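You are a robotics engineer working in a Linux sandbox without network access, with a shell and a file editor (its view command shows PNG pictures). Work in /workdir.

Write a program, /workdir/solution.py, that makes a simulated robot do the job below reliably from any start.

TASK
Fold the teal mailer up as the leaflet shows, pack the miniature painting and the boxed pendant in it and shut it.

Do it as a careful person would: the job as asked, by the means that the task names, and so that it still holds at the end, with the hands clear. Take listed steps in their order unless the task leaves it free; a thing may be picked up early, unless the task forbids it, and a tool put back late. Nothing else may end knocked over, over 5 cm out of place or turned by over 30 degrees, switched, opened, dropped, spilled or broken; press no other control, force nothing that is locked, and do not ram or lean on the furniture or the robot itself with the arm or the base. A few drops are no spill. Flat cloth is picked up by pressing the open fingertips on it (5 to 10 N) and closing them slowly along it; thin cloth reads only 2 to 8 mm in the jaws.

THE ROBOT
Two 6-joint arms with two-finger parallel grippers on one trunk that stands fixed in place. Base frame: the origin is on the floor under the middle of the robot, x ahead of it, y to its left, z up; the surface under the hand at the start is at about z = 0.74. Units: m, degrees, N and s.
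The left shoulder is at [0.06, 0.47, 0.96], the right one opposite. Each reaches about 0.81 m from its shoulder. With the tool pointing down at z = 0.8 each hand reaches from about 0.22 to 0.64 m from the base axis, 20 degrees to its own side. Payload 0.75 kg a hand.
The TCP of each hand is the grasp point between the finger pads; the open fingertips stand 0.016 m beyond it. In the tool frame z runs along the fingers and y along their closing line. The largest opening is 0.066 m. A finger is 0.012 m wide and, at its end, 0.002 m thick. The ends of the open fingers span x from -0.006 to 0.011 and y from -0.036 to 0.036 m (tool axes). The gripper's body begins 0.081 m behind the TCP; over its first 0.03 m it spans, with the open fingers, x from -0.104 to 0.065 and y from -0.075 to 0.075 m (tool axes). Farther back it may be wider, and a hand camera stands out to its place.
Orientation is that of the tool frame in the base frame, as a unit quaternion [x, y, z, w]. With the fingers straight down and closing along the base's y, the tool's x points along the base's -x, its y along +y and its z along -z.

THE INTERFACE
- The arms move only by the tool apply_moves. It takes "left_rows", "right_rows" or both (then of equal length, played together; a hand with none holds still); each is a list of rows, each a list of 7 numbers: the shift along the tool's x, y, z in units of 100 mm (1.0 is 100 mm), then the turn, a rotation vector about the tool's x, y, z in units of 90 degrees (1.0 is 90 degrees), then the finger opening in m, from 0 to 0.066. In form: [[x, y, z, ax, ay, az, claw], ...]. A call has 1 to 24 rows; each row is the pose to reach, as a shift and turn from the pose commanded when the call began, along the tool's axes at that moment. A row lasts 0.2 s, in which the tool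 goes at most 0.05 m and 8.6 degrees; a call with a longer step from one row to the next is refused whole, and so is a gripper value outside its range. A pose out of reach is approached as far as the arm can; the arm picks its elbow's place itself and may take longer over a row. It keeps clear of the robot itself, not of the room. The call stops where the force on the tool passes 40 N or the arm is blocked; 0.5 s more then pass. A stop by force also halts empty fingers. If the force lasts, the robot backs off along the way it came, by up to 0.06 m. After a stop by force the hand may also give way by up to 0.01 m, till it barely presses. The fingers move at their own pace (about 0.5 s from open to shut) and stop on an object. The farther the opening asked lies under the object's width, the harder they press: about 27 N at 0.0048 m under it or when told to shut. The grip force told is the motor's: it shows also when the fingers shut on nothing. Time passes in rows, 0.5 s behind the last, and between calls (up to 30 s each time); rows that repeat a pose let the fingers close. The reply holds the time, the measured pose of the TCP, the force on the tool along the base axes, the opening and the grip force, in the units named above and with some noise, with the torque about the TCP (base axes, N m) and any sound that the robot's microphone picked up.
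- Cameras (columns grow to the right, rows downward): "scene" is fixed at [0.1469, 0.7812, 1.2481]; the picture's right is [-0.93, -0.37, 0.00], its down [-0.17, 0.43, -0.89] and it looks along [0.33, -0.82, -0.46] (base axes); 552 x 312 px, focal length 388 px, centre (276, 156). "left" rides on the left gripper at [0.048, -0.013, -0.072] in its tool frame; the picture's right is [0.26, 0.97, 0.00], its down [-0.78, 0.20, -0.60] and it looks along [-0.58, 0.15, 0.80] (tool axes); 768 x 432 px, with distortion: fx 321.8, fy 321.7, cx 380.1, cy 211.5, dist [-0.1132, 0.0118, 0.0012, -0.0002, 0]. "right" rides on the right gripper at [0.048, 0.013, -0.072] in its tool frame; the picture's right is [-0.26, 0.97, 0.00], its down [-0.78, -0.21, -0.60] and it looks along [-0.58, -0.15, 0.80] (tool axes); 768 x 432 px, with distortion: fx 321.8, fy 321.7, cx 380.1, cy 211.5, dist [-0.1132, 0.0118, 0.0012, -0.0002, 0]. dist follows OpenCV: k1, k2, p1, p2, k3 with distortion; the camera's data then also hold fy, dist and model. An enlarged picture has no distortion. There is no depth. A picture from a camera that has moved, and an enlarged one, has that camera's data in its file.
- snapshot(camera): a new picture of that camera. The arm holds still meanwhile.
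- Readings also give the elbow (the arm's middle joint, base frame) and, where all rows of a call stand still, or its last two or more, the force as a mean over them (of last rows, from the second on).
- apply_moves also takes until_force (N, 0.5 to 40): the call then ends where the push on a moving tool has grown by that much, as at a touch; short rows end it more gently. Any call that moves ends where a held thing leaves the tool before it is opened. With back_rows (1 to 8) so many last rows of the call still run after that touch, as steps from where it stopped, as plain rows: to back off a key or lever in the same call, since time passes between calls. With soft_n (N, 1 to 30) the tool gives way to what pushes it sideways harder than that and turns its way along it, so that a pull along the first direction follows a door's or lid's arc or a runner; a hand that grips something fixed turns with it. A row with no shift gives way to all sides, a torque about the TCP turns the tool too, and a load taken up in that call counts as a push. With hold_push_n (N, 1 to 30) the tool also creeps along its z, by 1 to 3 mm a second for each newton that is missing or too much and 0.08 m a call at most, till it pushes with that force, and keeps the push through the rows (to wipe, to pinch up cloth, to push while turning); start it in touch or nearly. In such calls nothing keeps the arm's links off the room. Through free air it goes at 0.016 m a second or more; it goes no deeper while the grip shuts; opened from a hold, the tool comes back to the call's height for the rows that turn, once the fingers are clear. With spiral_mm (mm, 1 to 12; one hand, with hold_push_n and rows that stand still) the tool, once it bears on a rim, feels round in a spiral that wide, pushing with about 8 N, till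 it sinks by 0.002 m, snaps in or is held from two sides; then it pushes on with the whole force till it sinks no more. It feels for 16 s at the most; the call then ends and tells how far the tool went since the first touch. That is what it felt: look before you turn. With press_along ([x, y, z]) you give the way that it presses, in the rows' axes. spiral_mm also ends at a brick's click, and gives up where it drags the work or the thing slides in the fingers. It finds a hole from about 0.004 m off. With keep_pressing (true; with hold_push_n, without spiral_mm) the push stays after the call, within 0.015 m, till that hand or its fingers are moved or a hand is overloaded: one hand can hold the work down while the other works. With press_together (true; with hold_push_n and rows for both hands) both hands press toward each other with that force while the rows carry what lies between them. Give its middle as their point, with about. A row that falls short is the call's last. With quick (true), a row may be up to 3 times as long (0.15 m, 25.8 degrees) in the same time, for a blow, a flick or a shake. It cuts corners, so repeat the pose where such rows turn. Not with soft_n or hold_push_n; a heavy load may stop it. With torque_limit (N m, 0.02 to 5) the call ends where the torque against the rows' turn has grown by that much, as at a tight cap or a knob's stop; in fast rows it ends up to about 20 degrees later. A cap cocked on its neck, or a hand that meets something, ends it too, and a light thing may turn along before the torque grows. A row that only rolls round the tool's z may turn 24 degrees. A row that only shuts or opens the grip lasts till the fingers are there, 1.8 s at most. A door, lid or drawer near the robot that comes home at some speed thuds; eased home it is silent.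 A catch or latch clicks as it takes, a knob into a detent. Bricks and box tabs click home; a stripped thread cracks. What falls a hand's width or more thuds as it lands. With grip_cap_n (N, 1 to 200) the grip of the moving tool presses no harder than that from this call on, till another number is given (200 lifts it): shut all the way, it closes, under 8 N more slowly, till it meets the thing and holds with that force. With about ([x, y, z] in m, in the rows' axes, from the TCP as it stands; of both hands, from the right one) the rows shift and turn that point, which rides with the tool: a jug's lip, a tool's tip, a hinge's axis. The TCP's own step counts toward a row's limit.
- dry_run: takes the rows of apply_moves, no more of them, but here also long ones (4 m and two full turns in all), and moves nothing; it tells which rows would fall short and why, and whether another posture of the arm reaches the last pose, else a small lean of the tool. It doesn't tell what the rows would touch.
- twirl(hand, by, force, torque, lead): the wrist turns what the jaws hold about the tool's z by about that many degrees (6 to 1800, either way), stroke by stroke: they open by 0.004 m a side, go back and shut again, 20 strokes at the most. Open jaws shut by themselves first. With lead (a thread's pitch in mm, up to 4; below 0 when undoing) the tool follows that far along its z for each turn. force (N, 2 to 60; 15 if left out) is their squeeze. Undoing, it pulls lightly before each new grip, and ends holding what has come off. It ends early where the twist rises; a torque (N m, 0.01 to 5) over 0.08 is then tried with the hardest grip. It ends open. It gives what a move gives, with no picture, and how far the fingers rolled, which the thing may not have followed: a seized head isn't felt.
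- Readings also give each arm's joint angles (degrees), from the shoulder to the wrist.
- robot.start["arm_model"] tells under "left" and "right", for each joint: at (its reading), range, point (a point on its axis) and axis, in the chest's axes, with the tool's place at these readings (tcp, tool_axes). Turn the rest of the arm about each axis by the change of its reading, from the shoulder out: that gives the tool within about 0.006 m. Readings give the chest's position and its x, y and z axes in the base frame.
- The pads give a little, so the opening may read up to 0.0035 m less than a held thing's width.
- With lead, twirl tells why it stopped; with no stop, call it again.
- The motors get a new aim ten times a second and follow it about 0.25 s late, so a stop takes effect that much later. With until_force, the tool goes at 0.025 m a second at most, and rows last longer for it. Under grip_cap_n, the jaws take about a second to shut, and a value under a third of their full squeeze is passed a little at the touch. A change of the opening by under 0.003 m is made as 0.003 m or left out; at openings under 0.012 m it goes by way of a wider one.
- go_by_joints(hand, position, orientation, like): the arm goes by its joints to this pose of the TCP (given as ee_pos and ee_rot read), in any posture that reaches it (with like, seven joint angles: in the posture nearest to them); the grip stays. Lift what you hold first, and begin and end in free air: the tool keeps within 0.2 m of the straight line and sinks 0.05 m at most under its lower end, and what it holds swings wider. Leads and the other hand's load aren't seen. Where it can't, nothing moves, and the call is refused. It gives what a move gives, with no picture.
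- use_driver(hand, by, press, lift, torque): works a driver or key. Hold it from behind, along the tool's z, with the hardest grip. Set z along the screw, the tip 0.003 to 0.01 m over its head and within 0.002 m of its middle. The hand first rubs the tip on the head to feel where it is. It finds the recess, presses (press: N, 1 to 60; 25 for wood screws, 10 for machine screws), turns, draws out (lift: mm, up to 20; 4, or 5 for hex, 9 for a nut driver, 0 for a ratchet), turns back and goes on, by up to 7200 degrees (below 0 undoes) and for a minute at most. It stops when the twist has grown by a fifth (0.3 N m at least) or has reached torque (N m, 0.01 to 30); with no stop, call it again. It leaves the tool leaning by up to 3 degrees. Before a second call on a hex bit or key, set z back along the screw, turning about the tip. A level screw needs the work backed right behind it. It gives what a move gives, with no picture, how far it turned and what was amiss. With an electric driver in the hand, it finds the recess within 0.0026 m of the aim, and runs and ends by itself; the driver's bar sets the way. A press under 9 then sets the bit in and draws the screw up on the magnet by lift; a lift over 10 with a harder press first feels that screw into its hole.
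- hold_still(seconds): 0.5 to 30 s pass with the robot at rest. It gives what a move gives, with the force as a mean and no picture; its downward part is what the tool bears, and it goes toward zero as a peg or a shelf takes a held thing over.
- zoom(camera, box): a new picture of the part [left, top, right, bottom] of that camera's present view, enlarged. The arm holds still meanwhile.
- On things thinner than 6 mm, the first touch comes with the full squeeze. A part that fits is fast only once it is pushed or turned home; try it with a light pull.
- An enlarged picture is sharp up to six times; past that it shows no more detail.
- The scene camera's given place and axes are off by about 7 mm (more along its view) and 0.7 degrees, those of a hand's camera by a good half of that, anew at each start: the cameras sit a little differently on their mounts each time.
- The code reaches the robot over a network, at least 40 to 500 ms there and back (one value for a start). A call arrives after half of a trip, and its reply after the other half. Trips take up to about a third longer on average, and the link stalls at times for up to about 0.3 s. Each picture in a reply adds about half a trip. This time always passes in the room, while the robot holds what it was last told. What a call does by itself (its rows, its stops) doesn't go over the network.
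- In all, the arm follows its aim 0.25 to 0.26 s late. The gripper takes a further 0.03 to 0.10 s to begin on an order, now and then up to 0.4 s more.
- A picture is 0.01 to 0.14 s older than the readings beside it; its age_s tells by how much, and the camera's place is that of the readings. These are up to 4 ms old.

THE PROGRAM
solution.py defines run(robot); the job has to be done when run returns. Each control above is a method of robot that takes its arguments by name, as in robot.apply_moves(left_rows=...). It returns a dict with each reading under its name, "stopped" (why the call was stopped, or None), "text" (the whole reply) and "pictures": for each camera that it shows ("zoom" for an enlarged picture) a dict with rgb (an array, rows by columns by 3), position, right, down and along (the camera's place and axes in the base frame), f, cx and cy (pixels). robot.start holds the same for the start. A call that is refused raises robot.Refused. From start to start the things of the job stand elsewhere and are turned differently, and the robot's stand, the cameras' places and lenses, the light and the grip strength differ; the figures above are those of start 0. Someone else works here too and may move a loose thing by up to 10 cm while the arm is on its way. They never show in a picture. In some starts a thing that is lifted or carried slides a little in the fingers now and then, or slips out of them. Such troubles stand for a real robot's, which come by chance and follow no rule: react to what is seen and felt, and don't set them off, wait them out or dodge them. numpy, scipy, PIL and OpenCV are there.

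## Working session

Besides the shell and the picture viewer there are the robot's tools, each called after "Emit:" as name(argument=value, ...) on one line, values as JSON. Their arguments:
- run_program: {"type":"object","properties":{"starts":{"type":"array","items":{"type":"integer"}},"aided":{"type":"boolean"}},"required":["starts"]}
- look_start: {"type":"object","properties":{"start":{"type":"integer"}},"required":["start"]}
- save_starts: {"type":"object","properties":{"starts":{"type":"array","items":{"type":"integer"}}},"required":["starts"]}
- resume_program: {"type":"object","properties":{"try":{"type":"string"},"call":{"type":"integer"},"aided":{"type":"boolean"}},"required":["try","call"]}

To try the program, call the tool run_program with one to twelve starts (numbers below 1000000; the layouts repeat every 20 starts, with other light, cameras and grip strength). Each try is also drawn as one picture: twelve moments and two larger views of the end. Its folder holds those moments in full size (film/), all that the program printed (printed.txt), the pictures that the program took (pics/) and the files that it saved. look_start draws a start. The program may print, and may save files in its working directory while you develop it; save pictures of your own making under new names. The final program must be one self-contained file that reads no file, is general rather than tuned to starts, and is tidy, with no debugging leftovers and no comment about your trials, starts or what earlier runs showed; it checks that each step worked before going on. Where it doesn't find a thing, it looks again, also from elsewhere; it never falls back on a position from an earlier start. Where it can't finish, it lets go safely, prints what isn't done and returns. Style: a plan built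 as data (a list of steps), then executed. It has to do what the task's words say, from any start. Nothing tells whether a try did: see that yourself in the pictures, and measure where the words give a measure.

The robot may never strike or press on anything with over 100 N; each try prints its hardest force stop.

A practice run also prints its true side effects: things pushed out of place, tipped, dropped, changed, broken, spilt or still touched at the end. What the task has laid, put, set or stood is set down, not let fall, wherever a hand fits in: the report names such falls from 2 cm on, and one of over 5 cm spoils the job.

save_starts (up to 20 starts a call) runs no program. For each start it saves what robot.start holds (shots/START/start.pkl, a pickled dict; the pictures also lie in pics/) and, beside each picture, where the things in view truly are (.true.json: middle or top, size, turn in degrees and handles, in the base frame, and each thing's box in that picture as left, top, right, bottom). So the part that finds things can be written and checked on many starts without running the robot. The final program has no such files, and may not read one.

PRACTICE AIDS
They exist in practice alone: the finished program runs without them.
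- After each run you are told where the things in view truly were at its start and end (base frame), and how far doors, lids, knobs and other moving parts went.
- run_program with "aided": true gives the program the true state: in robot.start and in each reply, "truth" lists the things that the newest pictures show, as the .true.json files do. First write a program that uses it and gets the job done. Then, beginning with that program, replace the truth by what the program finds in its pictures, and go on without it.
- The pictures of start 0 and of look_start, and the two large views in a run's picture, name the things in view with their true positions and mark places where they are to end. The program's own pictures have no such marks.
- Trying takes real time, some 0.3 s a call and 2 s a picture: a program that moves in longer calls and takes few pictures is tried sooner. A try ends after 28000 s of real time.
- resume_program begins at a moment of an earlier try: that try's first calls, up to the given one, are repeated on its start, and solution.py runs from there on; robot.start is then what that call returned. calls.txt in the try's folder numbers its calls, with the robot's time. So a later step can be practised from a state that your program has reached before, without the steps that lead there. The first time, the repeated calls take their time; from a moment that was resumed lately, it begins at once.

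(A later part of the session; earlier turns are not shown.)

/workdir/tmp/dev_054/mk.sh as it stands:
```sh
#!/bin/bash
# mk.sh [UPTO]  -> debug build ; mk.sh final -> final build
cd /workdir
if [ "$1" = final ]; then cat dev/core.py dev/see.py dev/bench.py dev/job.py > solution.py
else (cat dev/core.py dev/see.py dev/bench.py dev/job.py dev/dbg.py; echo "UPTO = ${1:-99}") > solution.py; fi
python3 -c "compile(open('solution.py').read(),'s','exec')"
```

```bash
cd /workdir && sed -n 284,500p dev/job.py
```

```text
        hand = self.worker(-self.lead, 'front')
        box, edge, way = hand.box, (32, -110.3, -1), heading(100)
        self.fly((hand, box.at(120, -80, 110), box.tool(270, 4, 0, -1), OPEN))
        self.doubt(['front wall'], 7, range(0, 31, 3))
        self.catch(hand, edge[:2], 270, box.tool(270, 4, 0, -1), 13 * way)
        for angle, force in ((8, 13), (16, 13), (22, 12.7), (28, 11.8)):
            self.braced(hand, (box.at(swung(FRONT_HINGE, edge, angle)), None, None, box.along(way) * force), speed=0.004)
        self.braced(hand, (box.at(swung(FRONT_HINGE, edge, 20)),), (box.at(32, -120, 12),), speed=0.005)
        self.go(hand, (box.at(32, -120, 50),))
        self.withdraw(hand)

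    def fold_front_wall(self):
        hand = self.worker(-self.lead, 'front')
        box, start = hand.box, min(self.mailer['front wall'], 55)
        overlap = min(swung(FRONT_HINGE, (32, -110.3, 0), start)[2] - 3, 7)

        def stop(angle):
            point = (swung(FRONT_HINGE, (32, -110.3, 0), angle) - overlap * Z if angle < 90 else
                     swung(FRONT_HINGE, (32, overlap - 108.4, 0), angle))
            force = 2 if angle == start else np.interp(angle, [45, 60, 90, 150], [6, 5, 4.5, 2])
            return (box.at(point), box.tool(270, np.interp(angle, [60, 90], [4, 0]), np.interp(angle, [45, 100], [0, 20]), -1),
                    np.interp(angle, [80, 110], [OPEN, 0.03]), box.along(force * Y))

        p, R, *_ = stop(start)
        hand.lead_with(R, box.along(-Y))
        self.fly((hand, box.at(120, -80, 110), R, OPEN))
        self.fly((hand, p + box.along(0, -0.009, 0.04)))
        self.fly((hand, p + box.along(0, -0.009, 0.006)))
        self.go(hand, (p + box.along(0, -0.008, 0),), speed=0.005)
        self.doubt(['front wall'], 83, range(0, 106, 3))
        self.loose |= {'left front ear', 'right front ear'}
        for angle in np.arange(start, 58, 10):
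            self.braced(hand, stop(angle), speed=0.005)
        self.track(hand, map(stop, (*range(65, 140, 10), 141, 144)), 0.006, 10)
        self.dwell(9)
        self.braced(hand, *[stop(angle)[:3] for angle in (130, 110, 90, 75)], speed=0.01)
        self.go(hand, (hand.aim() + box.along(0, -0.01, 0.05),))
        self.withdraw(hand)

    def behind_lid(self, box, angle, force=0, overlap=15):
        """The stop at which a finger behind the lid wing's edge holds back wall and lid at this angle."""
        point = (swung(BACK_HINGE, (97, 196.8, 0), angle) - overlap * Z if angle < 90 else
                 swung(BACK_HINGE, (97, 196.8 - overlap, 0), angle))
        R = box.tool(np.interp(angle, [10, 70], [70, 90]), np.interp(angle, [0, 25, 50, 90, 100, 135], [6, 10, 10, 0, 0, 12]),
                     np.interp(angle, [20, 90], [-12, -25]), 1)
        return (box.at(point), R, np.interp(angle, [105, 130], [OPEN, 0.03]),
                box.along(heading(np.interp(angle, [20, 70], [248, 262]))) * force)

    def reach_behind_lid(self, hand, angle):
        box = hand.box
        p, R, *_ = self.behind_lid(box, angle)
        hand.lead_with(R, box.along(Y))
        self.fly((hand, box.at(200, 60, 130), R, OPEN))
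        self.fly((hand, p + box.along(0.05, 0, 0.02)))
        self.fly((hand, p))

    def crease_back_wall(self):
        hand = self.worker(self.lead, 'middle')
        box, edge, way = hand.box, (95, 197.5, -1), heading(248)
        self.fly((hand, box.at(170, 120, 110), box.tool(70, 6, -12, 1), OPEN))
        self.doubt(['back wall'], 3, range(0, 25, 3))
        self.loose.add('lid')
        self.catch(hand, edge[:2], 70, box.tool(70, 6, -12, 1), 11 * way)
        for angle, force in ((8, 11), (16, 11), (22, 11), (28, 10.5), (33, 9.5)):
            self.braced(hand, (box.at(swung(BACK_HINGE, edge, angle)), None, None, box.along(way) * force), speed=0.006)
        self.dwell(2)
        self.braced(hand, (box.at(swung(BACK_HINGE, edge, 16)), None, None, box.along(way) * 4), (box.at(100, 208, 28),), speed=0.008)
        self.go(hand, (box.at(130, 205, 70),))
        self.withdraw(hand)

    def lift_back_wall(self):
        hand = self.worker(self.lead, 'middle')
        box, overlap = hand.box, np.clip(1000 * (self.mailer.point('lid', 0, 196.8)[2] - TABLE), 2, 15)
        self.fly((hand, box.at(170, 120, 110), box.tool(70, 6, -12, 1), OPEN))
        self.doubt(['back wall'], 30, range(0, 61, 3))
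        self.catch(hand, (97, 196.8), 70, box.tool(70, 6, -12, 1), 4 * heading(248))
        for angle in range(15, 80, 10):
            self.braced(hand, self.behind_lid(box, angle, np.interp(angle, [30, 45, 75], [5, 3, 1.5]),
                                              np.interp(angle, [45, 65], [overlap, 15])), speed=0.008)
        self.braced(hand, *[self.behind_lid(box, angle) for angle in (60, 45, 30)], speed=0.015)
        self.go(hand, (hand.aim() + box.along(0.06, 0, 0.03),))
        self.withdraw(hand)

    def fold_back_wall(self):
        hand = self.worker(self.lead, 'wall')
        box, start = hand.box, min(self.mailer['back wall'], 70)
        self.reach_behind_lid(hand, start - 6)
        self.doubt(['back wall'], 81, range(0, 106, 3))
        self.loose |= {'left back ear', 'right back ear'}
        for angle in (*np.arange(start + 12, 132, 14), 138, 144, 150):
            self.braced(hand, self.behind_lid(box, angle, np.interp(angle, [45, 60, 120, 145], [1, 1.3, 1, 0.5])), speed=0.012)
        self.dwell(12)
        self.braced(hand, *[self.behind_lid(box, angle) for angle in (130, 115, 100, 88, 78)], speed=0.015)
        self.go(hand, (hand.aim() + box.along(0.06, 0, 0.03),))
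        self.withdraw(hand)

    def straighten_front_wall(self, side):
        hand = self.worker(side, 'inside')
        box = hand.box
        self.fly((hand, box.at(190, -30, 90), box.lean(-20, 44, -79), 0.0))
        self.fly((hand, box.at(135, -85, 50)))
        self.fly((hand, box.at(76, -82, 28)))
        self.doubt(['front wall'], 84, range(60, 97, 3))
        self.go(hand, (box.at(76, -59, 28), None, None, box.along(2 * Y)), speed=0.006, rest=1)
        self.go(hand, (box.at(76, -80, 28),), (box.at(150, -85, 60),), speed=0.015)
        self.withdraw(hand)

    def straighten_back_wall(self, side):
        hand = self.worker(side, 'inside')
        box = hand.box
        self.reach_behind_lid(hand, 62)
        self.doubt(['back wall'], 82, range(60, 97, 3))
        self.go(hand, self.behind_lid(box, 78, 0.3), self.behind_lid(box, 92, 0.5), speed=0.012, rest=1)
        self.go(hand, self.behind_lid(box, 75), (self.behind_lid(box, 75)[0] + box.along(0.06, 0, 0.03),), speed=0.02)
        self.withdraw(hand)

    # The ears and the sides

    def fold_ear(self, side, end):
        hand = self.worker(side, 'inside')
        box, name, wall, front = hand.box, f'{hand.name} {end} ear', f'{end} wall', end == 'front'
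        sign, slope = -1 if front else 1, self.mailer[wall]
        first, last = np.array([(-20, 44, -79), (3, 43, -160)] if front else [(25, 47, -11), (-25, 49, -117)], float)
        upward, inward = np.array([0, sign * cos(slope), sin(slope)]), np.array([0, -sign * sin(slope), cos(slope)])

        def stop(angle, off=0, force=0):
            out = sin(angle) * X - cos(angle) * inward
            off += np.interp(angle, [0, 40, 80, 152], [8, 5, 4, 6] if front else [6, 4, 4, 6])
            point = [85, 51.5 * sign, 1.5] + 15 * upward + 37 * (cos(angle) * X + sin(angle) * inward) + off * out
            return box.at(point), box.lean(*(first + (last - first) * np.clip(angle / 152, 0, 1))), 0.0, -box.along(out) * force

        p, R, *_ = stop(-12, 6) if front else stop(-10, 3)
        self.fly((hand, box.at(200, 0, 110), R, 0.0))
        self.fly((hand, p + box.along(0.045, -0.007 if front else 0.002, 0.035)))
        self.fly((hand, p))
        self.doubt([wall], slope - 8, slope + np.arange(-21, 7, 3))
        self.doubt([name], 92, range(-15, 121, 3))
        self.go(hand, stop(0, 0, 1), *[stop(angle, 0, 2) for angle in range(15, 80, 15)], speed=0.008)
        self.go(hand, *[stop(angle, 0, 1.8) for angle in (90, 105, 120, 135, 150, 154)], speed=0.008)
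        self.dwell(6)
        self.go(hand, *[stop(angle, 2) for angle in (130, 110, 90)], stop(80, 5), (box.at(150, 10 * sign, 70),), speed=0.015)
        self.watch_side(hand)

    def crease_side(self, side):
        hand = self.worker(side, 'inside')
        box, edge, way = hand.box, (211, -26, -1), heading(182)
        self.fly((hand, box.at(215, -20, 100), box.tool(0, 7, -6, -1), OPEN))
        self.doubt(side_hinges(hand)[1:], 8, np.arange(0, 25, 1.5))
        self.catch(hand, edge[:2], 0, box.tool(0, 7, -6, -1), 9 * way)
        for angle in (10, 20, 30, 40, 50):
            push = box.along(way) * np.interp(angle, [25, 50], [9, 5])
            self.braced(hand, (box.at(swung(INNER_HINGE, edge, angle)), None, None, push), speed=0.005)
        self.braced(hand, (box.at(swung(INNER_HINGE, edge, 30)), None, None, box.along(way)), (box.at(222, -26, 25),),
                    (box.at(235, -26, 60),), speed=0.01)
        self.watch_side(hand)

    def roll_side(self, side):
        """Raise the outer wall, roll the inner wall over the ears and pinch it home."""
        hand = self.hands[side]
        box, (outer, top, inner) = hand.box, side_hinges(hand)
        rolled, half_rolled = self.is_rolled(side), self.mailer[top] + self.mailer[inner] > 70
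        self.clicks_before.setdefault(side, self.clicks)

        def tool(lean):
            return box.tool(0, lean, np.interp(lean, [5, 30], [-23, -3]), -1)

        def stop(angle, radius, lean, force, gap=None):
            out, over = np.array([cos(angle), 0, sin(angle)]), np.clip(angle - 30, angle / 3, 90)
            point = swung(((88.3, -4, 60.4), -Y), (88.3, -4, 67.4), over) + radius * np.cross(out, Y) + 2.5 * out
            return box.at(point), tool(lean), gap or min(OPEN, (90.5 - point[0]) / cos(lean) / 1000), -box.along(out) * force

        if not rolled:
            self.worker(side, 'inside')
        self.doubt([outer, top, inner], (90, 89, 89), SIDE_ANGLES)
        if rolled:
            self.release()
            self.fly((hand, box.at(85, -25, 90), tool(0), 0.04))
            self.go(hand, (box.at(85, -8, 45),), (box.at(85, -4, 14),), speed=0.015)
        else:
            if not half_rolled:
                self.scoop_side(hand)
                first = [(35, 9, 36, 5, 0.012), (50, 7, 33, 8, 0.018), (70, 7, 28, 9, 0.024), (90, 10, 24, 9), (105, 13, 21, 8)]
            else:
                hand.lead_with(tool(35), box.along(X))
                self.fly((hand, box.at(190, -4, 70), tool(35), OPEN))
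                self.go(hand, (box.at(150, -4, 30),), (box.at(120, -4, 34),), (box.at(91, -4, 36), None, None, box.along(-2 * X)), speed=0.008)
                hand.finger, first = -hand.finger, [(90, 4, 22, 8), (100, 5, 20, 18), (110, 9, 19, 12)]
            for row in (*first, (118, 17, 18, 6), (133, 30, 12, 3.5)):
                self.braced(hand, stop(*row), speed=0.006)
            self.release()
            for row in ((145, 42, 6, 2), (152, 50, 1, 1)):
                self.go(hand, stop(*row), speed=0.006)
        self.seat_side(hand, tool(0))
        if self.is_rolled(side):
            self.press_side(hand)

    def scoop_side(self, hand):
        box = hand.box
        hand.lead_with(box.tool(0, 0, -5, -1), box.along(-X))
        self.fly((hand, box.at(240, -4, 60), box.tool(0, 36, -5, -1), 0.0))
        self.fly((hand, box.at(230, -4, 16)))
        self.fly((hand, box.at(224, -4, 6)))
        self.braced(hand, (box.at(207, -4, 6), None, None, box.along(-X)), speed=0.005)
        for angle, radius, lean in ((10, 116, 38), (20, 113, 42), (40, 110, 45), (60, 104, 45), (75, 92, 42), (88, 80, 38)):
            self.braced(hand, (box.at(swung(SIDE_HINGE, (88.3 + radius, -4, -1), angle)), box.tool(0, lean, -5, -1), 0.0,
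                               box.along(-2, 0, 0.6)), speed=0.01)

    def seat_side(self, hand, R):
        """Pinch the double wall shut and slide the grip down, which draws the tab into its slot."""
        box, clicks = hand.box, self.clicks
        hand.lead_with(R, box.along(X))
        for height in (11, 10, 9, 9, 9, 9):
            self.go(hand, (box.at(90, -4, height), R, 0.0), rest=3)
            if hand.opening < 0.012:
                break
            self.go(hand, (None, None, hand.opening + 0.004), rest=1)
        else:
```

```bash
cd /workdir && cat dev/core.py
```

```text
"""Folds a roll-end mailer, packs two things in it and shuts it, with two soft arms and three cameras."""
import re
from collections import namedtuple
from contextlib import suppress
from itertools import cycle, product

import cv2
import numpy as np
from scipy.spatial.transform import Rotation as Rot

TABLE = 0.74
SIDE = {'left': -1, 'right': 1}
HAND_OF = {-1: 'left', 1: 'right'}
UPPER, FORE, WRIST, KINK = 0.30585, 0.3, 0.19973, np.radians(11.226)
TIP = np.array([0.0025, 0, 0.016])
STIFFNESS = np.array([70, 280, 350, 50, 100, 20.0])
OPEN = 0.066


class Trouble(Exception):
    """A step cannot go on as planned."""


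def turn(axis, deg):
    axis = np.array(axis, float)
    return Rot.from_rotvec(axis / np.linalg.norm(axis) * np.radians(deg)).as_matrix()


def rot_z(a):
    c, s = np.cos(a), np.sin(a)
    return np.array([[c, -s, 0], [s, c, 0], [0, 0, 1.0]])


def rot_y(a):
    c, s = np.cos(a), np.sin(a)
    return np.array([[c, 0, s], [0, 1.0, 0], [-s, 0, c]])


def yawed(deg):
    return rot_z(np.radians(deg))


def heading(deg):
    return yawed(deg)[:, 0]


def cos(deg):
    return np.cos(np.radians(deg))


def sin(deg):
    return np.sin(np.radians(deg))


def shoulder(side):
    return np.array([0.06, -0.47 * side, 0.96])


def rotation(vector):
    return cv2.Rodrigues(np.array(vector, float))[0]


def chain(side, q, trim=np.zeros(12)):
    """TCP place and axes, and a point and direction for each joint's axis.

    An arm's trim holds six joint offsets, its base's shift and turn, and its camera's shift and turn."""
    q = q + trim[:6]
    s, A = shoulder(side) + trim[6:9], rotation(trim[9:12]) @ rot_z(q[0])
    elbow = s + A @ rot_y(q[1] + KINK)[:, 2] * UPPER
    B = A @ rot_y(q[1] + q[2])
    wrist = elbow + B[:, 2] * FORE
    C = B @ rot_z(q[3])
    R = C @ rot_y(q[4]) @ rot_z(q[5])
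    return (wrist + R[:, 2] * WRIST, R, np.array([s, s, elbow, wrist, wrist, wrist]),
            np.array([A[:, 2], A[:, 1], A[:, 1], B[:, 2], C[:, 1], R[:, 2]]))


def forward(side, q, trim=np.zeros(12)):
    return chain(side, q, trim)[:2]


def inverse(side, p, R, trim=np.zeros(12)):
    base = rotation(trim[9:12])
    w, R = base.T @ (p - R[:, 2] * WRIST - shoulder(side) - trim[6:9]), base.T @ R
    c = (w @ w - UPPER ** 2 - FORE ** 2) / (2 * UPPER * FORE)
    if c > 0.995:
        raise Trouble(f'the {HAND_OF[side]} hand cannot reach {p.round(3)}')
    bend = np.arccos(c)
    q0 = np.arctan2(w[1], w[0])
    q1 = np.arctan2(np.hypot(w[0], w[1]), w[2]) - np.arctan2(FORE * np.sin(bend), UPPER + FORE * c) - KINK
    M = (rot_z(q0) @ rot_y(q1 + bend + KINK)).T @ R
    return np.array([q0, q1, bend + KINK, np.arctan2(M[1, 2], M[0, 2]),
                     np.arccos(np.clip(M[2, 2], -1, 1)), np.arctan2(M[2, 1], -M[2, 0])]) - trim[:6]


def friction_lag(q, way):
    """How far each joint trails its command, by the way (-1 to 1) it last moved."""
    load = 0.7 * np.sin(q[1] + KINK) + 0.3 * np.sin(q[1] + q[2])
    rising = np.array([.2, np.interp(load, [.4, .65, .8, .9], [.45, .3, .12, -.25]),
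                       np.interp(load, [.4, .65, .85], [.4, .5, 1]), .25, .25, .3])
    falling = np.array([-.2, np.interp(load, [.37, .62, .71, .85], [-.52, -1.05, -1.4, -2]),
                        np.interp(load, [.4, .65, .8, .9], [-.5, -.35, -.15, .15]), -.25, -.3, -.3])
    return np.radians((rising + falling) / 2 + (rising - falling) / 2 * way)


class Hand:
    """One soft arm. Goals are true fingertip poses; commands allow for joint offsets, friction and load."""

    def __init__(self, side):
        self.side, self.name = side, HAND_OF[side]
        self.trim = np.zeros(18)
        self.way = np.zeros(6)
        self.finger = 0         # the fingertip that goals refer to: -1 or 1 along tool y, 0 for their middle
        self.squeeze = 0.0      # how far the asked opening lies under the expected one
        self.gap = OPEN
        self.load = None        # the thing that it carries

    def read(self, reply):
        R = Rot.from_quat(reply[self.name + '_ee_rot']).as_matrix()
        self.q = inverse(self.side, np.array(reply[self.name + '_ee_pos']), R)
        self.opening = reply[self.name + '_finger_gap']

    def restart(self, command):
        """Take the measured pose as the goal."""
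        self.goal, self.push, self.command = self.pose(), np.zeros(3), command

    def pose(self):
        return forward(self.side, self.q, self.trim)

    def joints(self, p, R):
        return inverse(self.side, p, R, self.trim)

    def lead_with(self, R, way):
        """Refer goals to the fingertip that lies this way at these axes."""
        self.finger = int(np.sign(R[:, 1] @ way))

    def lever(self, gap=None):
        return TIP + [0, self.finger * (self.gap if gap is None else gap) / 2, 0]

    def tip(self):
        p, R = self.pose()
        return p + R @ self.lever()

    def aim(self):
        p, R = self.goal
        return p + R @ self.lever()

    def jacobian(self, q):
        p, R, points, axes = chain(self.side, q)
        return np.cross(axes, p + R @ self.lever() - points)

    def missing_push(self):
        """The further force that would bring the fingertip to its goal."""
        J = self.jacobian(self.q)
        return np.linalg.solve(J.T @ (J / STIFFNESS[:, None]), self.aim() - self.tip())

    def path(self, stops, speed=0.03, spin=6, rest=0):
        """Rows (tip, axes, gap, push) through stops given alike; None keeps a value, but drops a push."""
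        last, rows = (self.aim(), self.goal[1], self.gap, self.push), []
        for stop in stops:
            p0, R0, gap0, push0 = last
            p, R, gap, push = (list(stop) + [None] * 3)[:4]
            last = p, R, gap, push = (p0 if p is None else np.array(p, float), R0 if R is None else R,
                                      gap0 if gap is None else gap, np.zeros(3) if push is None else np.array(push, float))
            twist = Rot.from_matrix(R0.T @ R).as_rotvec()
            n = max(1, int(np.ceil(max(np.linalg.norm(p - p0) / speed, np.degrees(np.linalg.norm(twist)) / spin,
                                       np.linalg.norm((push - push0) * [1, 1, .25]) / 1.3))))
            rows += [(p0 + (p - p0) * t, R0 @ rotation(twist * t), gap0 + (gap - gap0) * t,
                      push0 + (push - push0) * t) for t in np.arange(1, n + 1) / n]
        return rows + rows[-1:] * rest

    def swing(self, p=None, R=None, gap=None):
        """Like path, through free air, turning the way that the joints allow."""
        p0 = self.aim()
        p, R, gap = p0 if p is None else p, self.goal[1] if R is None else R, self.gap if gap is None else gap
        qa, qb = self.joints(*self.goal), self.joints(p - R @ self.lever(gap), R)
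        n = 1 + int(max(np.degrees(np.abs(qb - qa)[[0, 3, 4, 5]]).max() / 6, np.linalg.norm(p - p0) / 0.03))
        return self.path([(p0 + (p - p0) * t, forward(self.side, qa + (qb - qa) * t, self.trim)[1],
                           self.gap + (gap - self.gap) * t) for t in np.arange(1, n + 1) / n], 0.035, 7)

    def states(self, rows):
        out, way = [], self.way
        before = self.joints(*self.goal)
        for p, R, gap, push in rows:
            goal = (p - R @ self.lever(gap), R)
            q = self.joints(*goal)
            way, before = np.clip(way + np.degrees(q - before) / 0.15, -1, 1), q
            out.append((q + friction_lag(q, way) + self.jacobian(q) @ push / STIFFNESS, gap, way, goal, push))
        return out

    def rows(self, states):
        origin, axes = forward(self.side, self.command)
        out = []
        for command, gap, *_ in states:
            p, R = forward(self.side, command)
            out.append([*map(float, axes.T @ (p - origin) * 10),
                        *map(float, Rot.from_matrix(axes.T @ R).as_rotvec() / (np.pi / 2)),
                        float(np.clip(gap - self.squeeze, 0, OPEN))])
        return out


class Arms:
    """Plays fingertip paths on one hand or both."""

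    def __init__(self, robot):
        self.robot = robot
        self.hands = {side: Hand(side) for side in HAND_OF}
        self.clicks = 0
        self.take(robot.start)
        for hand in self.hands.values():
            hand.restart(hand.q)

    def take(self, reply):
        self.clicks += len(re.findall(r'^heard:.*click', reply.get('text', ''), re.M))
        for hand in self.hands.values():
            if hand.name + '_ee_pos' in reply:
                hand.read(reply)
        return reply

    def dwell(self, seconds):
        self.take(self.robot.hold_still(seconds=seconds))

    def play(self, paths, **options):
        n = max(map(len, paths.values()))
        states = {hand: hand.states(rows + rows[-1:] * (n - len(rows))) for hand, rows in paths.items()}
        i = stops = 0
        while i < n:
            rows = {hand.name + '_rows': hand.rows(s[i:i + 24]) for hand, s in states.items()}
            reply = self.take(self.robot.apply_moves(**rows, **options))
            why = str(reply['stopped'] or '')
            i = min(n, i + (int(re.search(r'row (\d+)', why)[1]) if 'left the tool' in why else 24))
            for hand, s in states.items():
                hand.command, hand.gap, hand.way, hand.goal, hand.push = s[i - 1]
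                if why:
                    hand.command = hand.q
                if hand.load and hand.opening < hand.load.width - 0.01:
                    hand.load.state[:2] = hand.tip()[:2]
                    why, hand.load = f'the {hand.load.name} slipped out of the fingers', None
            if why and 'left the tool' not in why or 'out of reach' in reply['text']:
                for hand in self.hands.values():
                    if why and hand in states or re.search(rf'{hand.name} hand(\)| out of reach)', reply['text']):
                        hand.restart(hand.q)
                raise Trouble(why or 'a pose was out of reach')
            i -= bool(why) and i == n and stops < 3
            stops += bool(why)

    def go(self, hand, *stops, speed=0.03, spin=6, rest=0, **options):
        self.play({hand: hand.path(stops, speed, spin, rest)}, **options)

    def fly(self, *moves):
        """Each move is (hand, tip, axes, gap), through free air; what the hand trails by is then allowed for."""
        self.play({hand: hand.swing(*target) for hand, *target in moves})
        for hand, *_ in moves:
            hand.command = hand.command + 0.7 * (hand.q + friction_lag(hand.q, hand.way) - hand.command)
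```

```bash
cd /workdir && cat dev/bench.py; cat dev/dbg.py; cat dev/mk.sh
```

```text
ARM_SPREAD = np.r_[np.radians([2, 1, 1, 3.5, 2, 2]), np.repeat([0.004, 0.005, 0.004, 0.007], 3)]
SCENE_SPREAD = np.r_[np.full(12, 1e-4), np.repeat([0.008, 0.012], 3)]
# For the right hand: fingertip (x, distance to its side, height), the camera's heading, where to and how far it leans.
SURVEY_POSES = [((0.32, 0.14, 0.17), 15, 270, 0), ((0.32, 0.15, 0.10), 0, 270, 45), ((0.35, 0.19, 0.10), 75, 345, 45),
                ((0.42, 0.19, 0.14), 165, 180, 45), ((0.46, 0.23, 0.17), 195, 255, 45)]
LOOKOUTS = [(0.32, 0.20, 0.17), (0.28, 0.21, 0.12), (0.38, 0.24, 0.20)]
SIDE_LOOKOUT = (0.32, 0.26, 0.17)
ITEM_LOOKOUTS = [(0.30, 0.28, 0.20), (0.30, 0.42, 0.20), (0.42, 0.34, 0.20)]
ALL_OVER = list(product((0.3, 0.48), (-0.45, -0.27, -0.09, 0.09, 0.27, 0.45)))
REACHING_IN = (270, 19, 90)
# Ways to keep the mailer in place with one hand: its lean, its opening, how hard it presses down, and its way to the
# spot, which is the last point.
HOLDS = {'front': ((49, 36, 175), 0.0, 22, [(100, 0, 110), (6, 22, 60), (6, 22, 12), (6, 22, 3)]),
         'middle': ((-40, 4, 56), 0.0, 22, [(120, -10, 120), (2, -4, 80), (2, -4, 12), (2, -4, 3)]),
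         'wall': ((12, 39, 137), 0.0, 22, [(160, -15, 120), (122, -12, 50), (122, -12, 12), (122, -12, 3)]),
         'inside': ((-35, 10, 89), 0.0, 22, [(190, -15, 130), (56, -14, 90), (46, -10, 12), (46, -10, 3)]),
         'box': ((270, 17, 90), 0.05, 22, [(130, -40, 150), (9, -24, 90), (9, -3, 12), (9, 0, 3)]),
         'behind': ((30, 55, 120), 0.0, 0, [(170, 70, 100), (100, 85, 55), (8, 70, 45), (8, 56, 45)])}
CELL, CORNER = 0.004, np.array([0.1, -0.62])


def beside(hand, x, y, z):
    return np.array([x, -hand.side * y, TABLE + z])


def leaning(camera, toward, by):
    """Tool axes: fingers down, the camera at this heading, then the whole leant over."""
    return turn(heading(toward + 90), by) @ yawed(camera) @ np.diag([1, -1, -1.0])


def facing(tip, target):
    """Tool axes at which the camera sees the target clear of the fingers."""
    back = tip - target
    toward = np.degrees(np.arctan2(back[1], back[0]))
    return leaning(toward, toward, np.degrees(np.arccos(unit(back)[2])) - 6)


class Frame:
    """The mailer's axes for one hand, in mm and degrees: x toward that hand's side, y toward the lid."""

    def __init__(self, mailer, side):
        self.mailer, self.side = mailer, side

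    @property
    def axes(self):
        return yawed(self.mailer.yaw) * [self.side, 1, 1]

    def along(self, *vector):
        return self.axes @ np.ravel(vector)

    def at(self, *point):
        return self.mailer.centre + self.along(*point) / 1000

    def local(self, point):
        return self.axes.T @ (point - self.mailer.centre) * 1000

    def lean(self, toward, by, camera):
        return self.axes @ leaning(camera, toward, by) * [1, self.side, 1]

    def tool(self, line, back, aside, camera):
        """Closing along this heading, leant back toward it and aside (+90), the camera on that side (1) or not (-1)."""
        return (self.axes @ yawed(line) @ turn([0, 1, 0], back) @ turn([1, 0, 0], -aside) @ leaning(90 * camera, 0, 0)
                * [1, self.side, 1])


class Bench(Arms):
    """The arms, and what the cameras tell of the things before them."""

    def __init__(self, robot):
        super().__init__(robot)
        self.mailer = Thing('mailer', teal, 3, mailer_parts(), cut=True)
        self.items = {item.name: item for item in (Item('miniature painting', purple, 51, 76, 17),
                                                   Item('boxed pendant', pink, 52, 52, 18))}
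        for hand in self.hands.values():
            hand.box = Frame(self.mailer, hand.side)
        self.scene_trim = np.zeros(18)
        self.overview = View(robot.start['pictures']['scene'], self.scene_trim)
        self.holder = self.holding = None   # the hand that pins the mailer, and how
        self.watching = set()   # hands that wait at a lookout
        self.loose = set()      # hinges that may drift
        self.doubts = {}        # hinges that have been worked: the angles that they may now have
        self.fresh = False      # whether nothing has moved since the last look

    def play(self, paths, **options):
        self.watching -= set(paths)
        self.fresh = False
        super().play(paths, **options)

    def withdraw(self, *hands, lookout=LOOKOUTS[0], target=None):
        target = self.mailer.centre * [1, 0.5, 1] + [0.02, 0, 0.03] if target is None else target
        moves = []
        for hand in hands:
            hand.finger, hand.squeeze = 0, 0.0
            tip = beside(hand, *lookout)
            moves.append((hand, tip, facing(tip, target), OPEN))
        if moves:
            self.fly(*moves)
        self.watching |= set(hands)

    def watch_side(self, hand):
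        self.withdraw(hand, lookout=SIDE_LOOKOUT, target=hand.box.at(130, 0, 0))

    def release(self):
        hand, self.holder = self.holder, None
        if hand:
            self.go(hand, (None,), *[(hand.box.at(point),) for point in HOLDS[self.holding][3][2::-1]])
            self.withdraw(hand)

    def hand_view(self, hand):
        return View(self.take(self.robot.snapshot(camera=hand.name))['pictures'][hand.name], hand.trim, hand)

    def scene_view(self, thing, margin):
        """The scene camera's picture, enlarged round this thing."""
        uv = self.overview.pixels(thing.placed(thing.rims))
        pad = margin * self.overview.f / np.linalg.norm(thing.centre - self.overview.place)
        size = np.array(self.overview.rgb.shape[:0:-1])
        low = np.clip(uv.min(0) - pad, 0, size - 50)
        box = [int(v) for v in (*low, *np.clip(uv.max(0) + pad, low + 50, size))]
        return View(self.take(self.robot.zoom(camera='scene', box=box))['pictures']['zoom'], self.scene_trim)

    def find_blank(self, views):
        """Try the blank turned every way, and keep the pose that the first picture bears out best."""
        blank, found = self.mailer, []
        for yaw in range(-270, 90, 45):
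            blank.state[:] = 0
            blank.state[:3] = 0.4, 0, np.radians(yaw)
            blank.search(views, 0.24, 0.03, 15, 15)
            blank.search(views[:1], 0.048, 0.008, 18, 3)
            blank.fit(views[:1], self.spread(), (10, 5, 3))
            good, tried = blank.evidence(views[:1])
            found.append((good / max(tried, 100), *blank.state))
            views[0].settle(0)
        share, *blank.state[:] = max(found)
        blank.state[2] = (blank.state[2] + 1.5 * np.pi) % (2 * np.pi) - 1.5 * np.pi
        return share > 0.65

    def calibrate(self, views):
        """Learn the arms' and cameras' errors from pictures of the flat blank; tell whether they all agree."""
        blank, known = self.mailer, self.mailer.state.copy()
        trims = [(hand.trim, ARM_SPREAD) for hand in self.hands.values()] + [(self.scene_trim, SCENE_SPREAD)]

        def agrees(view):
            good, tried = blank.evidence([view])
            return good > 0.7 * tried > 30

        for view in views:
            blank.search([view], 0.056, 0.008, 12, 3)
            angle, seen_at = known[2] - blank.state[2], blank.centre
            blank.state[:] = known
            view.slip[:] = *(blank.centre + rot_z(angle) @ (view.place - seen_at) - view.place), 0, 0, angle
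            view.settle()
            blank.fit([view], np.full(len(known), 1e-4), (30, 20, 12, 6, 3), (0.03, 4))
        clear = [view for view in views if agrees(view)]
        if len(clear) < 7:
            return False
        blank.fit(clear, self.spread(), (4, 4), (0.005, 1), trims)
        blank.fit(clear, self.spread(), (4, 3), (0.0005, 0.15), trims)
        for view in views:
            view.settle(None if view in clear else 0)
        blank.fit(views, self.spread(), (8, 4, 3), (0.0005, 0.15), trims)
        self.overview.settle(0)
        sound = [view.side for view in views if agrees(view) and np.linalg.norm(view.slip[:3]) < 0.003]
        return 0 in sound and min(sound.count(side) for side in HAND_OF) >= 4

    def map_table(self, views):
        """Find the table's near edge, and for each place on it how far the bare top goes on."""
        grid = np.dstack([*(np.mgrid[:175, :310] * CELL + CORNER[:, None, None]), np.full((175, 310), TABLE)])
        covered = np.zeros(grid.shape[:2], np.uint8)
        for thing in (self.mailer, *self.items.values()):
            for part in range(len(thing.names)):
                cells = (thing.placed(thing.rims[thing.rims[:, 0] == part])[:, 1::-1] - CORNER[::-1]) / CELL
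                cv2.fillConvexPoly(covered, cv2.convexHull(np.int32(cells.round())), 1)
        covered = covered > 0
        near = ~covered & (np.linalg.norm(grid - self.mailer.centre - [0.05, 0, 0], axis=2) < 0.25)
        bare, seen = 0, 1e-6
        for view in views:
            uv = view.pixels(grid)
            r, g, b = (sample(channel, uv) for channel in view.rgb)
            shown = sample(1 - np.float32(view.machine), uv) > 0.99
            if (shown & near).sum() > 300:
                warmth = (r - b) / (r + g + b + 1)
                weight = shown / ((grid - view.place) ** 2).sum(2)
                bare, seen = bare + weight * (warmth > 0.55 * np.median(warmth[shown & near])), seen + weight
        blocked = cv2.morphologyEx(np.uint8((bare < 0.45 * seen) & ~covered), cv2.MORPH_OPEN, disc(15))
        _, labels, stats, _ = cv2.connectedComponentsWithStats(blocked)
        blocked = (labels > 0) & (stats[labels, cv2.CC_STAT_AREA] > 300)
        self.edge = CORNER[0] + CELL * np.median(blocked[:, 80:230].argmin(0))
        blocked[grid[..., 0] < self.edge + 0.05] = False
        self.room = cv2.distanceTransform(np.uint8(~blocked), cv2.DIST_L2, 5) * CELL

    def room_at(self, points):
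        return sample(self.room, ((points[..., :2] - CORNER) / CELL)[..., ::-1])

    def spread(self):
        return np.r_[0.02, 0.02, 0.1, [0.07 if name in self.loose else 0.003 for name in self.mailer.names[1:]]]

    def doubt(self, hinges, expected, options):
        """Note that these hinges are about to be worked, and at which angles they may end."""
        self.mailer.bend(hinges, expected)
        self.doubts[tuple(hinges)] = options
        self.loose |= set(hinges)

    def read_mailer(self, views):
        """Bring the mailer's state into line with these pictures, if they show it."""
        mailer, before, slip = self.mailer, self.mailer.state.copy(), (0.001, 0.2)
        open_hinges = [name for hinges in self.doubts for name in hinges]
        sure = ~mailer.carried(open_hinges)
        tipped = [mailer.names.index('back wall')] * bool(5 < mailer['back wall'] < 60)    # the lid outweighs the base
        for search, mailer.lying in product((None, (0.024, 0.004, 8, 2), (0.13, 0.01, 40, 5)), (0, *tipped)):
            if search:
                mailer.search(views, *search)
            mailer.fit(views, self.spread(), (12, 6, 3), slip, only=sure)
            good, tried = mailer.evidence(views, sure)
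            if good > 0.6 * tried > 25:
                break
            mailer.state[:], mailer.lying = before, 0
            for view in views:
                view.settle(0)
        else:
            return False
        for hinges in sorted(self.doubts, key=lambda names: mailer.names.index(names[0])):
            open_hinges = [name for name in open_hinges if name not in hinges]
            mailer.scan(views, hinges, self.doubts[hinges], mailer.carried(hinges) & ~mailer.carried(open_hinges))
        mailer.fit(views, self.spread(), (6, 3), slip)
        self.doubts, mailer.lying = {}, 0
        return True

    def look(self):
        """Find the mailer and its angles anew, from other lookouts too if need be."""
        for again, lookout in enumerate(LOOKOUTS):
            if self.fresh:
                return
            watchers = [hand for hand in self.hands.values() if hand in self.watching]
            if again:
                self.withdraw(*watchers, lookout=lookout)
            views = [self.scene_view(self.mailer, 0.12 if again else 0.04), *map(self.hand_view, watchers)]
            self.fresh = self.read_mailer(views)
        if not self.fresh:
            raise Trouble('the mailer cannot be made out')

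    def is_inside(self, item):
        return (abs(self.hands[1].box.local(item.centre)[:2]) < [85, 52]).all()

    def read_item(self, item, views, reach, spots=()):
        """Find the item where it was, or within this reach of there or of these spots, on the table or in the mailer."""
        best = before = 0.6, item.state.copy(), item.floor
        for spot in (None, before[1][:2], *spots):
            if spot is not None:
                item.state[:2] = spot
                item.search(views, reach, 0.012, item.symmetry / 2, 30)
                item.search(views, 0.012, 0.003, 24, 6)
            item.floor = TABLE + self.mailer.thickness * self.is_inside(item)
            for radii in ((32, 16, 8), (8, 4)):
                item.fit(views, [0.01, 0.01, 0.2], radii, (0.001, 0.2))
                good, tried = item.evidence(views, radius=4)
                for view in views:
                    view.settle(0)
            share = good / max(tried, 50) * min(1, item.cover(views) + 0.3)
            alone = all(np.linalg.norm(item.centre - other.centre) > 0.035 for other in self.items.values() if other is not item)
            if alone and share > best[0]:
                best = share, item.state.copy(), item.floor
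            item.state[:] = before[1]
        _, item.state[:], item.floor = best
        return best is not before

    def find(self, item):
        """Look for the item where it was, then all over the table from several places, then in the mailer."""
        before = item.state.copy()
        if self.read_item(item, [self.scene_view(item, 0.12)], 0.12):
            if np.linalg.norm(item.state[:2] - before[:2]) < 0.02:
                item.state[:] = before
            return
        self.release()
        views, free = [], list(self.hands.values())
        for place in ITEM_LOOKOUTS:
            self.fly(*[(hand, beside(hand, *place), leaning(180, 0, 0), OPEN) for hand in free])
            views += map(self.hand_view, free)
            found = self.read_item(item, views, 0.096, ALL_OVER)
            if found:
                break
        self.withdraw(*free)
        if not found and self.mailer['back wall'] > 45:
            self.fly((free[0], free[0].box.at(125, -60, 120), free[0].box.lean(*REACHING_IN)))
            found = self.peek(free[0], item)
        if not found:
            raise Trouble(f'the {item.name} cannot be found')

    def peek(self, hand, item):
        """Look into the mailer from above; tell whether the item is there."""
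        self.fly((hand, hand.box.at(15, -24, 116), hand.box.lean(*REACHING_IN), OPEN))
        if not self.is_inside(item):
            item.state[:2] = self.mailer.state[:2]
        found = self.read_item(item, [self.hand_view(hand)], 0.06)
        self.fly((hand, hand.box.at(100, -50, 140)))
        self.withdraw(hand)
        return found


# ---------------- development only ----------------
import pickle, os, time
np.set_printoptions(suppress=True, precision=1, linewidth=200)
LOCAL = __name__ == 'sol'
DQ6 = None
def short(n): return ''.join(w[0] for w in n.split())
class Spy:
    def __init__(s, robot): s.r, s.start, s.Refused, s.n, s.job = robot, robot.start, robot.Refused, 0, None
    def __getattr__(s, name):
        def call(**kw):
            r = getattr(s.r, name)(**kw); s.n += 1; s.job.after(name, r); return r
        return call
class Dev(Job):
    def __init__(s, robot):
        s.f = open('log.txt', 'w'); s.truth = {}; s.stamp = {}; s.t = robot.start['clock']; s.vlog = []; s.last = {}; s.at = {}
        spy = Spy(robot); spy.job = s; super().__init__(spy); s.after('start', robot.start)
    def log(s, *a): print(f'{s.robot.n:4d} {s.t:5.0f}', *a, file=s.f, flush=True)
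    def after(s, name, r):
        s.t = r.get('clock', s.t)
        for t in r.get('truth', []):
            n = t['name'].replace('teal mailer ', ''); s.truth[n] = t; s.stamp[n] = s.robot.n
        extra = [x for x in r.get('text', '').split('\n') if x and not x.startswith(('left_', 'right_', 'chest', 'clock', 'stops so far', 'taken')) and 'joints allow' not in x and 'times; it has' not in x]
        if extra and name != 'start': s.log('NOTE', extra)
    def true(s, only=None):
        T = s.truth
        if 'teal mailer' not in T: return ''
        m = T['teal mailer']
        return f"[{m['centre'][0]*1000:.0f} {m['centre'][1]*1000:.0f} {m['yaw']:.0f}{' TILT %s' % m['tilt'] if m.get('tilt') else ''}] " + ' '.join(f"{short(n)}={t['now']:.0f}" for n, t in sorted(T.items()) if 'now' in t and abs(t['now']) > 1.5 and (only is None or abs(t['now'] - only.get(n, 0)) > 1.5))
    def play(s, paths, **k):
        try: super().play(paths, **k)
        finally:
            o = ''
            for h in paths:
                if h is not s.holder: B = h.box; o += f" {h.name[0]} {B.local(h.aim()).round()} e{(B.local(h.tip()) - B.local(h.aim())).round(1)} g{h.opening*1000:.0f}" + (f" f{(B.axes.T @ h.push).round()}" if h.push.any() else '')
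            m = s.truth.get('teal mailer')
            for n in s.items:
                if m and n in s.truth:
                    p = (yawed(-m['yaw']) @ np.subtract(s.truth[n]['centre'], m['centre']) * 1000).round()
                    if abs(p[0]) < 90 and abs(p[1]) < 60 and abs(p - s.at.get(n, 0)).max() > 1.5: o += f' {n[0]}{p}'; s.at[n] = p
            s.log('  mv', o.replace('.', '', 0), s.true(s.last)); s.last = {n: t['now'] for n, t in s.truth.items() if 'now' in t}
    def keep(s, kind, thing, views, before, extra):
        s.vlog.append(dict(kind=kind, n=s.robot.n, thing=thing.name, before=before, after=thing.state.copy(), truth=dict(s.truth), views=[dict(n=v.n, side=v.side, q=v.q) for v in views if hasattr(v, 'n')], **extra))
    def hand_view(s, hand):
        v = super().hand_view(hand); v.n = s.robot.n; return v
    def scene_view(s, thing, margin):
        v = super().scene_view(thing, margin); v.n = s.robot.n; return v
    def calibrate(s, views):
        ok = super().calibrate(views); s.log('CAL', ok, [f'{a}/{b}' for a, b in (s.mailer.evidence([v]) for v in views)], [np.degrees(h.trim[:6]) for h in s.hands.values()]); return ok
    def choose_places(s):
        super().choose_places(); s.log('PLACES', s.lead, s.edge, {k: v * [1000, 1000, 57.3] for k, v in s.places.items()})
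        cv2.imwrite('room.png', np.uint8(np.clip(s.room * 2500, 0, 255))[::-1, ::-1])
    def read_mailer(s, views):
        M = s.mailer; before, doubts, loose = M.state.copy(), dict(s.doubts), set(s.loose); ok = super().read_mailer(views)
        s.keep('mailer', M, views, before, dict(doubts=doubts, loose=loose, ok=ok)); o = ''
        if 'teal mailer' in s.truth:
            m = s.truth['teal mailer']; o = f"off {(M.state[:3] - [*m['centre'][:2], np.radians(m['yaw'])]) * [1000, 1000, 57.3]}"
            for n in M.names[1:]:
                if n in s.truth and s.stamp[n] > s.robot.n - len(views) and abs(M[n] - s.truth[n]['now']) > 2.5:
                    o += f" {short(n)} {M[n]:.0f}/{s.truth[n]['now']:.0f}"
                    if abs(M[n] - s.truth[n]['now']) > 9 and 'wall top' not in n and 'inner' not in n: o += '!!'; FIX and M.bend([n], s.truth[n]['now'])
        s.log('LOOK', ok, [f'{a}/{b}' for a, b in (M.evidence([v]) for v in views)], M.state[:3] * [1000, 1000, 57.3], ' '.join(f'{short(n)}={M[n]:.0f}' for h in doubts for n in h), o); return ok
    def read_item(s, item, views, reach, spots=()):
        before = item.state.copy(); ok = super().read_item(item, views, reach, spots); t = s.truth.get(item.name)
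        s.keep('item', item, views, before, dict(reach=reach, ok=ok))
        s.log('ITEM', item.name, ok, [f'{a}/{b}' for a, b in (item.evidence([v], radius=4) for v in views)], item.state * [1000, 1000, 57.3], t and (np.array(t['centre']) * 1000, t['yaw'], t.get('tilt'))); return ok
    def save(s, k):
        name = lambda h: h and h.side
        S = dict(k=k, n=s.robot.n, hands={a: {x: y for x, y in h.__dict__.items() if x not in ('box', 'load')} for a, h in s.hands.items()}, holder=name(s.holder), watching=[h.side for h in s.watching],
                 state={t.name: (t.state, t.floor) for t in (s.mailer, *s.items.values())}, slots={i.name: v for i, v in s.slots.items()}, picture=s.overview.picture,
                 plain={x: getattr(s, x) for x in ('scene_trim', 'loose', 'doubts', 'edge', 'room', 'surveyed', 'lead', 'holding', 'places', 'clicks_before', 'clicks', 'truth', 'stamp') if hasattr(s, x)})
        pickle.dump(S, open(f'state{k}.pkl', 'wb')); pickle.dump(s.vlog, open('views.pkl', 'wb'))
    def load(s, f):
        S = pickle.load(open(f, 'rb')); s.__dict__.update(S['plain']); s.robot.n = S['n']
        for a, h in s.hands.items(): h.__dict__.update(S['hands'][a])
        s.holder, s.watching = s.hands.get(S['holder']), {s.hands[a] for a in S['watching']}; s.slots = {s.items[n]: v for n, v in S['slots'].items()}
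        for t in (s.mailer, *s.items.values()): t.state[:], t.floor = S['state'][t.name]
        s.overview = View(S['picture'], s.scene_trim); return S['k']
class Mock(Dev):
    def hand_view(s, hand): return None
    def scene_view(s, thing, margin): return None
    def read_mailer(s, views):
        m = s.truth['teal mailer']; s.mailer.state[:3] = *m['centre'][:2], np.radians(m['yaw']); s.doubts = {}
        for n in s.mailer.names[1:]: s.mailer.bend([n], s.truth[n]['now'])
        return True
    def read_item(s, item, views, reach, spots=()):
        t = s.truth[item.name]; item.state[:] = *t['centre'][:2], np.radians(t['yaw']); item.floor = TABLE + .003 * (abs(s.hands[1].box.local(item.centre)[:2]) < [85, 52]).all(); return True
    def survey(s):
        s.read_mailer(0); [s.read_item(i, 0, 0) for i in s.items.values()]; s.edge = .2; x, y = np.mgrid[:175, :310] * CELL + CORNER[:, None, None]
        s.room = np.float32(np.maximum(0, eval(os.environ.get('ROOM', '.68-x')))); s.withdraw(*s.hands.values()); s.choose_places(); s.surveyed = True
        print(s.lead, {k: v * [1000, 1000, 57.3] for k, v in s.places.items()})
    def seat_side(s, hand, R):
        super().seat_side(hand, R); s.clicks += 1
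    def save(s, k): pass
def run(robot):
    global FIX
    FIX = False
    if LOCAL: robot.start['pictures'] = {'scene': dict(rgb=np.zeros((312, 552, 3)), f=388, position=[0, 0, 1], right=X, down=Y, along=Z, cx=0, cy=0)}
    elif robot.start['clock'] > 1: robot.start.setdefault('pictures', {})['scene'] = pickle.load(open('/workdir/state.pkl', 'rb'))['picture']
    job, plan, first = (Mock if LOCAL else Dev)(robot), make_plan(), 0; t0 = time.time(); notes = []
    if robot.start['clock'] > 1 and not LOCAL: first = job.load('/workdir/state.pkl')
    if 'experiment' in globals(): return experiment(job)
    def note(*a): job.log('TROUBLE', *a); notes.append(' '.join(map(str, a))[:110])
    globals()['print'], out = (lambda *a, **k: __builtins_print(*a, **k) if k or LOCAL and a[0] in (1, -1) else note(*a)), __builtins_print
    try:
        for k, step in enumerate(plan[:int(os.environ.get('TO', UPTO))]):
            if k < first or 0 < k < int(os.environ.get('FROM', 0)): continue
            count = [0]
            def act(job, *a, step=step): count[0] += 1; job.log('ACT', step.text); getattr(job, step.action[0].__name__)(*a)
            ok = job.carry_out(step._replace(action=(act, *step.action[1:])))
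            job.log('STEP', k + 1, step.text, ok, f'x{count[0]}', job.true()); job.save(k + 1)
            if count[0] > 1 + (k == 3) or not ok: notes.append(f'{step.text} x{count[0]} {ok}')
            if LOCAL: out(k + 1, step.text, ok, f'x{count[0]}', job.true()[:150]); robot.report(''); os.environ.get('DRAW') and robot.draw(k + 1)
            if not ok and step.needed: job.recover(); break
    except Exception:
        import traceback; notes.append(traceback.format_exc()[-500:]); job.save(99)
    out(f'step {k + 1}, {job.t:.0f} s, real {time.time() - t0:.0f} s;', ' | '.join(notes[:8]))
import builtins
__builtins_print = builtins.print
#!/bin/bash
# mk.sh [UPTO]  -> debug build ; mk.sh final -> final build ; mk.sh exp FILE -> debug build with an experiment
cd /workdir
if [ "$1" = final ]; then cat dev/core.py dev/see.py dev/bench.py dev/job.py > solution.py
elif [ "$1" = exp ]; then (cat dev/core.py dev/see.py dev/bench.py dev/job.py dev/dbg.py; echo "UPTO = 99"; cat $2) > solution.py
else (cat dev/core.py dev/see.py dev/bench.py dev/job.py dev/dbg.py; echo "UPTO = ${1:-99}") > solution.py; fi
python3 -c "compile(open('solution.py').read(),'s','exec')"
```

```bash
cd /workdir && cat tmp/x5.py; cat tmp/ed.py; cat tmp/t24.py; cat tmp/probe.py; diff <(sed -n '/def crease_back_wall/,/def lift_back_wall/p' tmp/dev_052/job.py) <(sed -n '/def crease_back_wall/,/def lift_back_wall/p' dev/job.py)
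```

```text
def experiment(job):
    hand = job.worker(job.lead, 'middle'); box = hand.box
    job.fly((hand, box.at(170, 120, 110), box.tool(70, 6, -12, 1), OPEN))
    def trial(F, aside, angles, back=6, x=95, way=248):
        edge = (x, 204.3 - (x - 76.4) * .3723 + .1, -1); w = heading(way); R = box.tool(70, back, aside, 1); o = ''
        def at(a): return box.at(swung(BACK_HINGE, edge, a) - min(2.8, 2.1 * (a / 22) ** 2) * Y)
        job.catch(hand, edge[:2], 70, R, F * w)
        for a in angles:
            job.braced(hand, (at(a), None, None, box.along(w) * F), speed=0.006)
            e = box.local(hand.tip()) - box.local(hand.aim()); o += f" | {job.truth['back wall']['now']:.0f}/{job.truth['lid']['now']:.0f} {e.round()}"
            if np.hypot(*e[:2]) > 8: break
        else: job.dwell(3)
        job.braced(hand, (at(14), None, None, box.along(w) * 6), (at(5), None, None, box.along(w) * 3), speed=0.006)
        job.braced(hand, (at(2.5), None, None, box.along(w) * 2), (box.at(98, 205, 6),), speed=0.002)
        job.go(hand, (box.at(100, 208, 45),)); job.read_mailer([job.scene_view(job.mailer, .04)])
        print(F, aside, o, '=>', job.truth['back wall']['now'], job.truth['lid']['now'], job.truth['left lid wing']['now'])
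    for k in CASES: trial(*k)
CASES = [(7.5, -12, (8, 16, 22)), (7, -12, (8, 16, 22, 28, 33))]
def sub(f, a, b, n=1):
    s=open(f).read(); assert s.count(a)>=1, (f,a); assert n==0 or s.count(a)==n, (f,a,s.count(a)); open(f,'w').write(s.replace(a,b))
def rep(f, start, end, new):
    s=open(f).read(); i=s.index(start); j=s.index(end,i+1); open(f,'w').write(s[:i]+new+s[j:])
S,B,J,C,D='dev/see.py','dev/bench.py','dev/job.py','dev/core.py','dev/dbg.py'
import re,sys,glob,numpy as np
runs=sum([sorted(glob.glob(f'runs/{p}*')) for p in sys.argv[1:]],[])
for r in runs:
    L=open(r+'/log.txt').read().split('\n')
    for i,l in enumerate(L):
        if 'ACT crease the back' in l:
            j=i+1; cur={}; o=''; n=0
            while j<len(L) and not re.search('ACT|STEP',L[j]):
                m=re.search(r'mv  (\w) \[([^\]]*)\] e\[([^\]]*)\] g(\d+)( f\[([^\]]*)\])? \[([^\]]*)\](.*)',L[j]); j+=1
                if not m: continue
                cur.update({k:int(v) for k,v in re.findall(r'(\w+)=(-?\d+)',m[8])})
                if m[6] and float(m[6].split()[1])<-5:
                    e=[float(x) for x in m[3].split()]; h=m[1]; pose=m[7]
                    o+=f" | {e[0]:+.0f},{e[1]:+.0f},{e[2]:+.0f} {cur.get('bw',0)}/{cur.get('l',0)}/{cur.get(h+'lw',0)}"
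            print(f"{r[5:].replace('_start',':'):7s}",h,f'{pose:12s}',o,'=>',cur.get('bw'),cur.get('l'))
def run(robot):
    job=Job(robot); job.mailer.state[:3]=0.355,0,-np.pi/2
    for hand in job.hands.values():
        job.withdraw(*job.hands.values())
        box=hand.box; R=box.lean(-20,44,-79)
        job.fly((hand,box.at(165,-70,70),R,0.0))
        out=''
        for y in (-76,-82,-88,-94,-100,-110):
            rows=hand.rows(hand.states(hand.path([(box.at(165,y-9,46),),(box.at(120,y,9),)],1)))
            t=robot.dry_run(**{hand.name+'_rows':rows})['text']
            out+=f' {y}:{len(t)}'; last=t
            if y==-76: print(t[:150])
        print(hand.name,out,last[:200])
7,8c7,8
<         self.catch(hand, edge[:2], 70, box.tool(70, 6, -12, 1), 9 * way)
<         for angle, force in ((8, 9), (16, 9), (22, 9), (28, 8), (33, 7)):
---
>         self.catch(hand, edge[:2], 70, box.tool(70, 6, -12, 1), 11 * way)
>         for angle, force in ((8, 11), (16, 11), (22, 11), (28, 10.5), (33, 9.5)):
```

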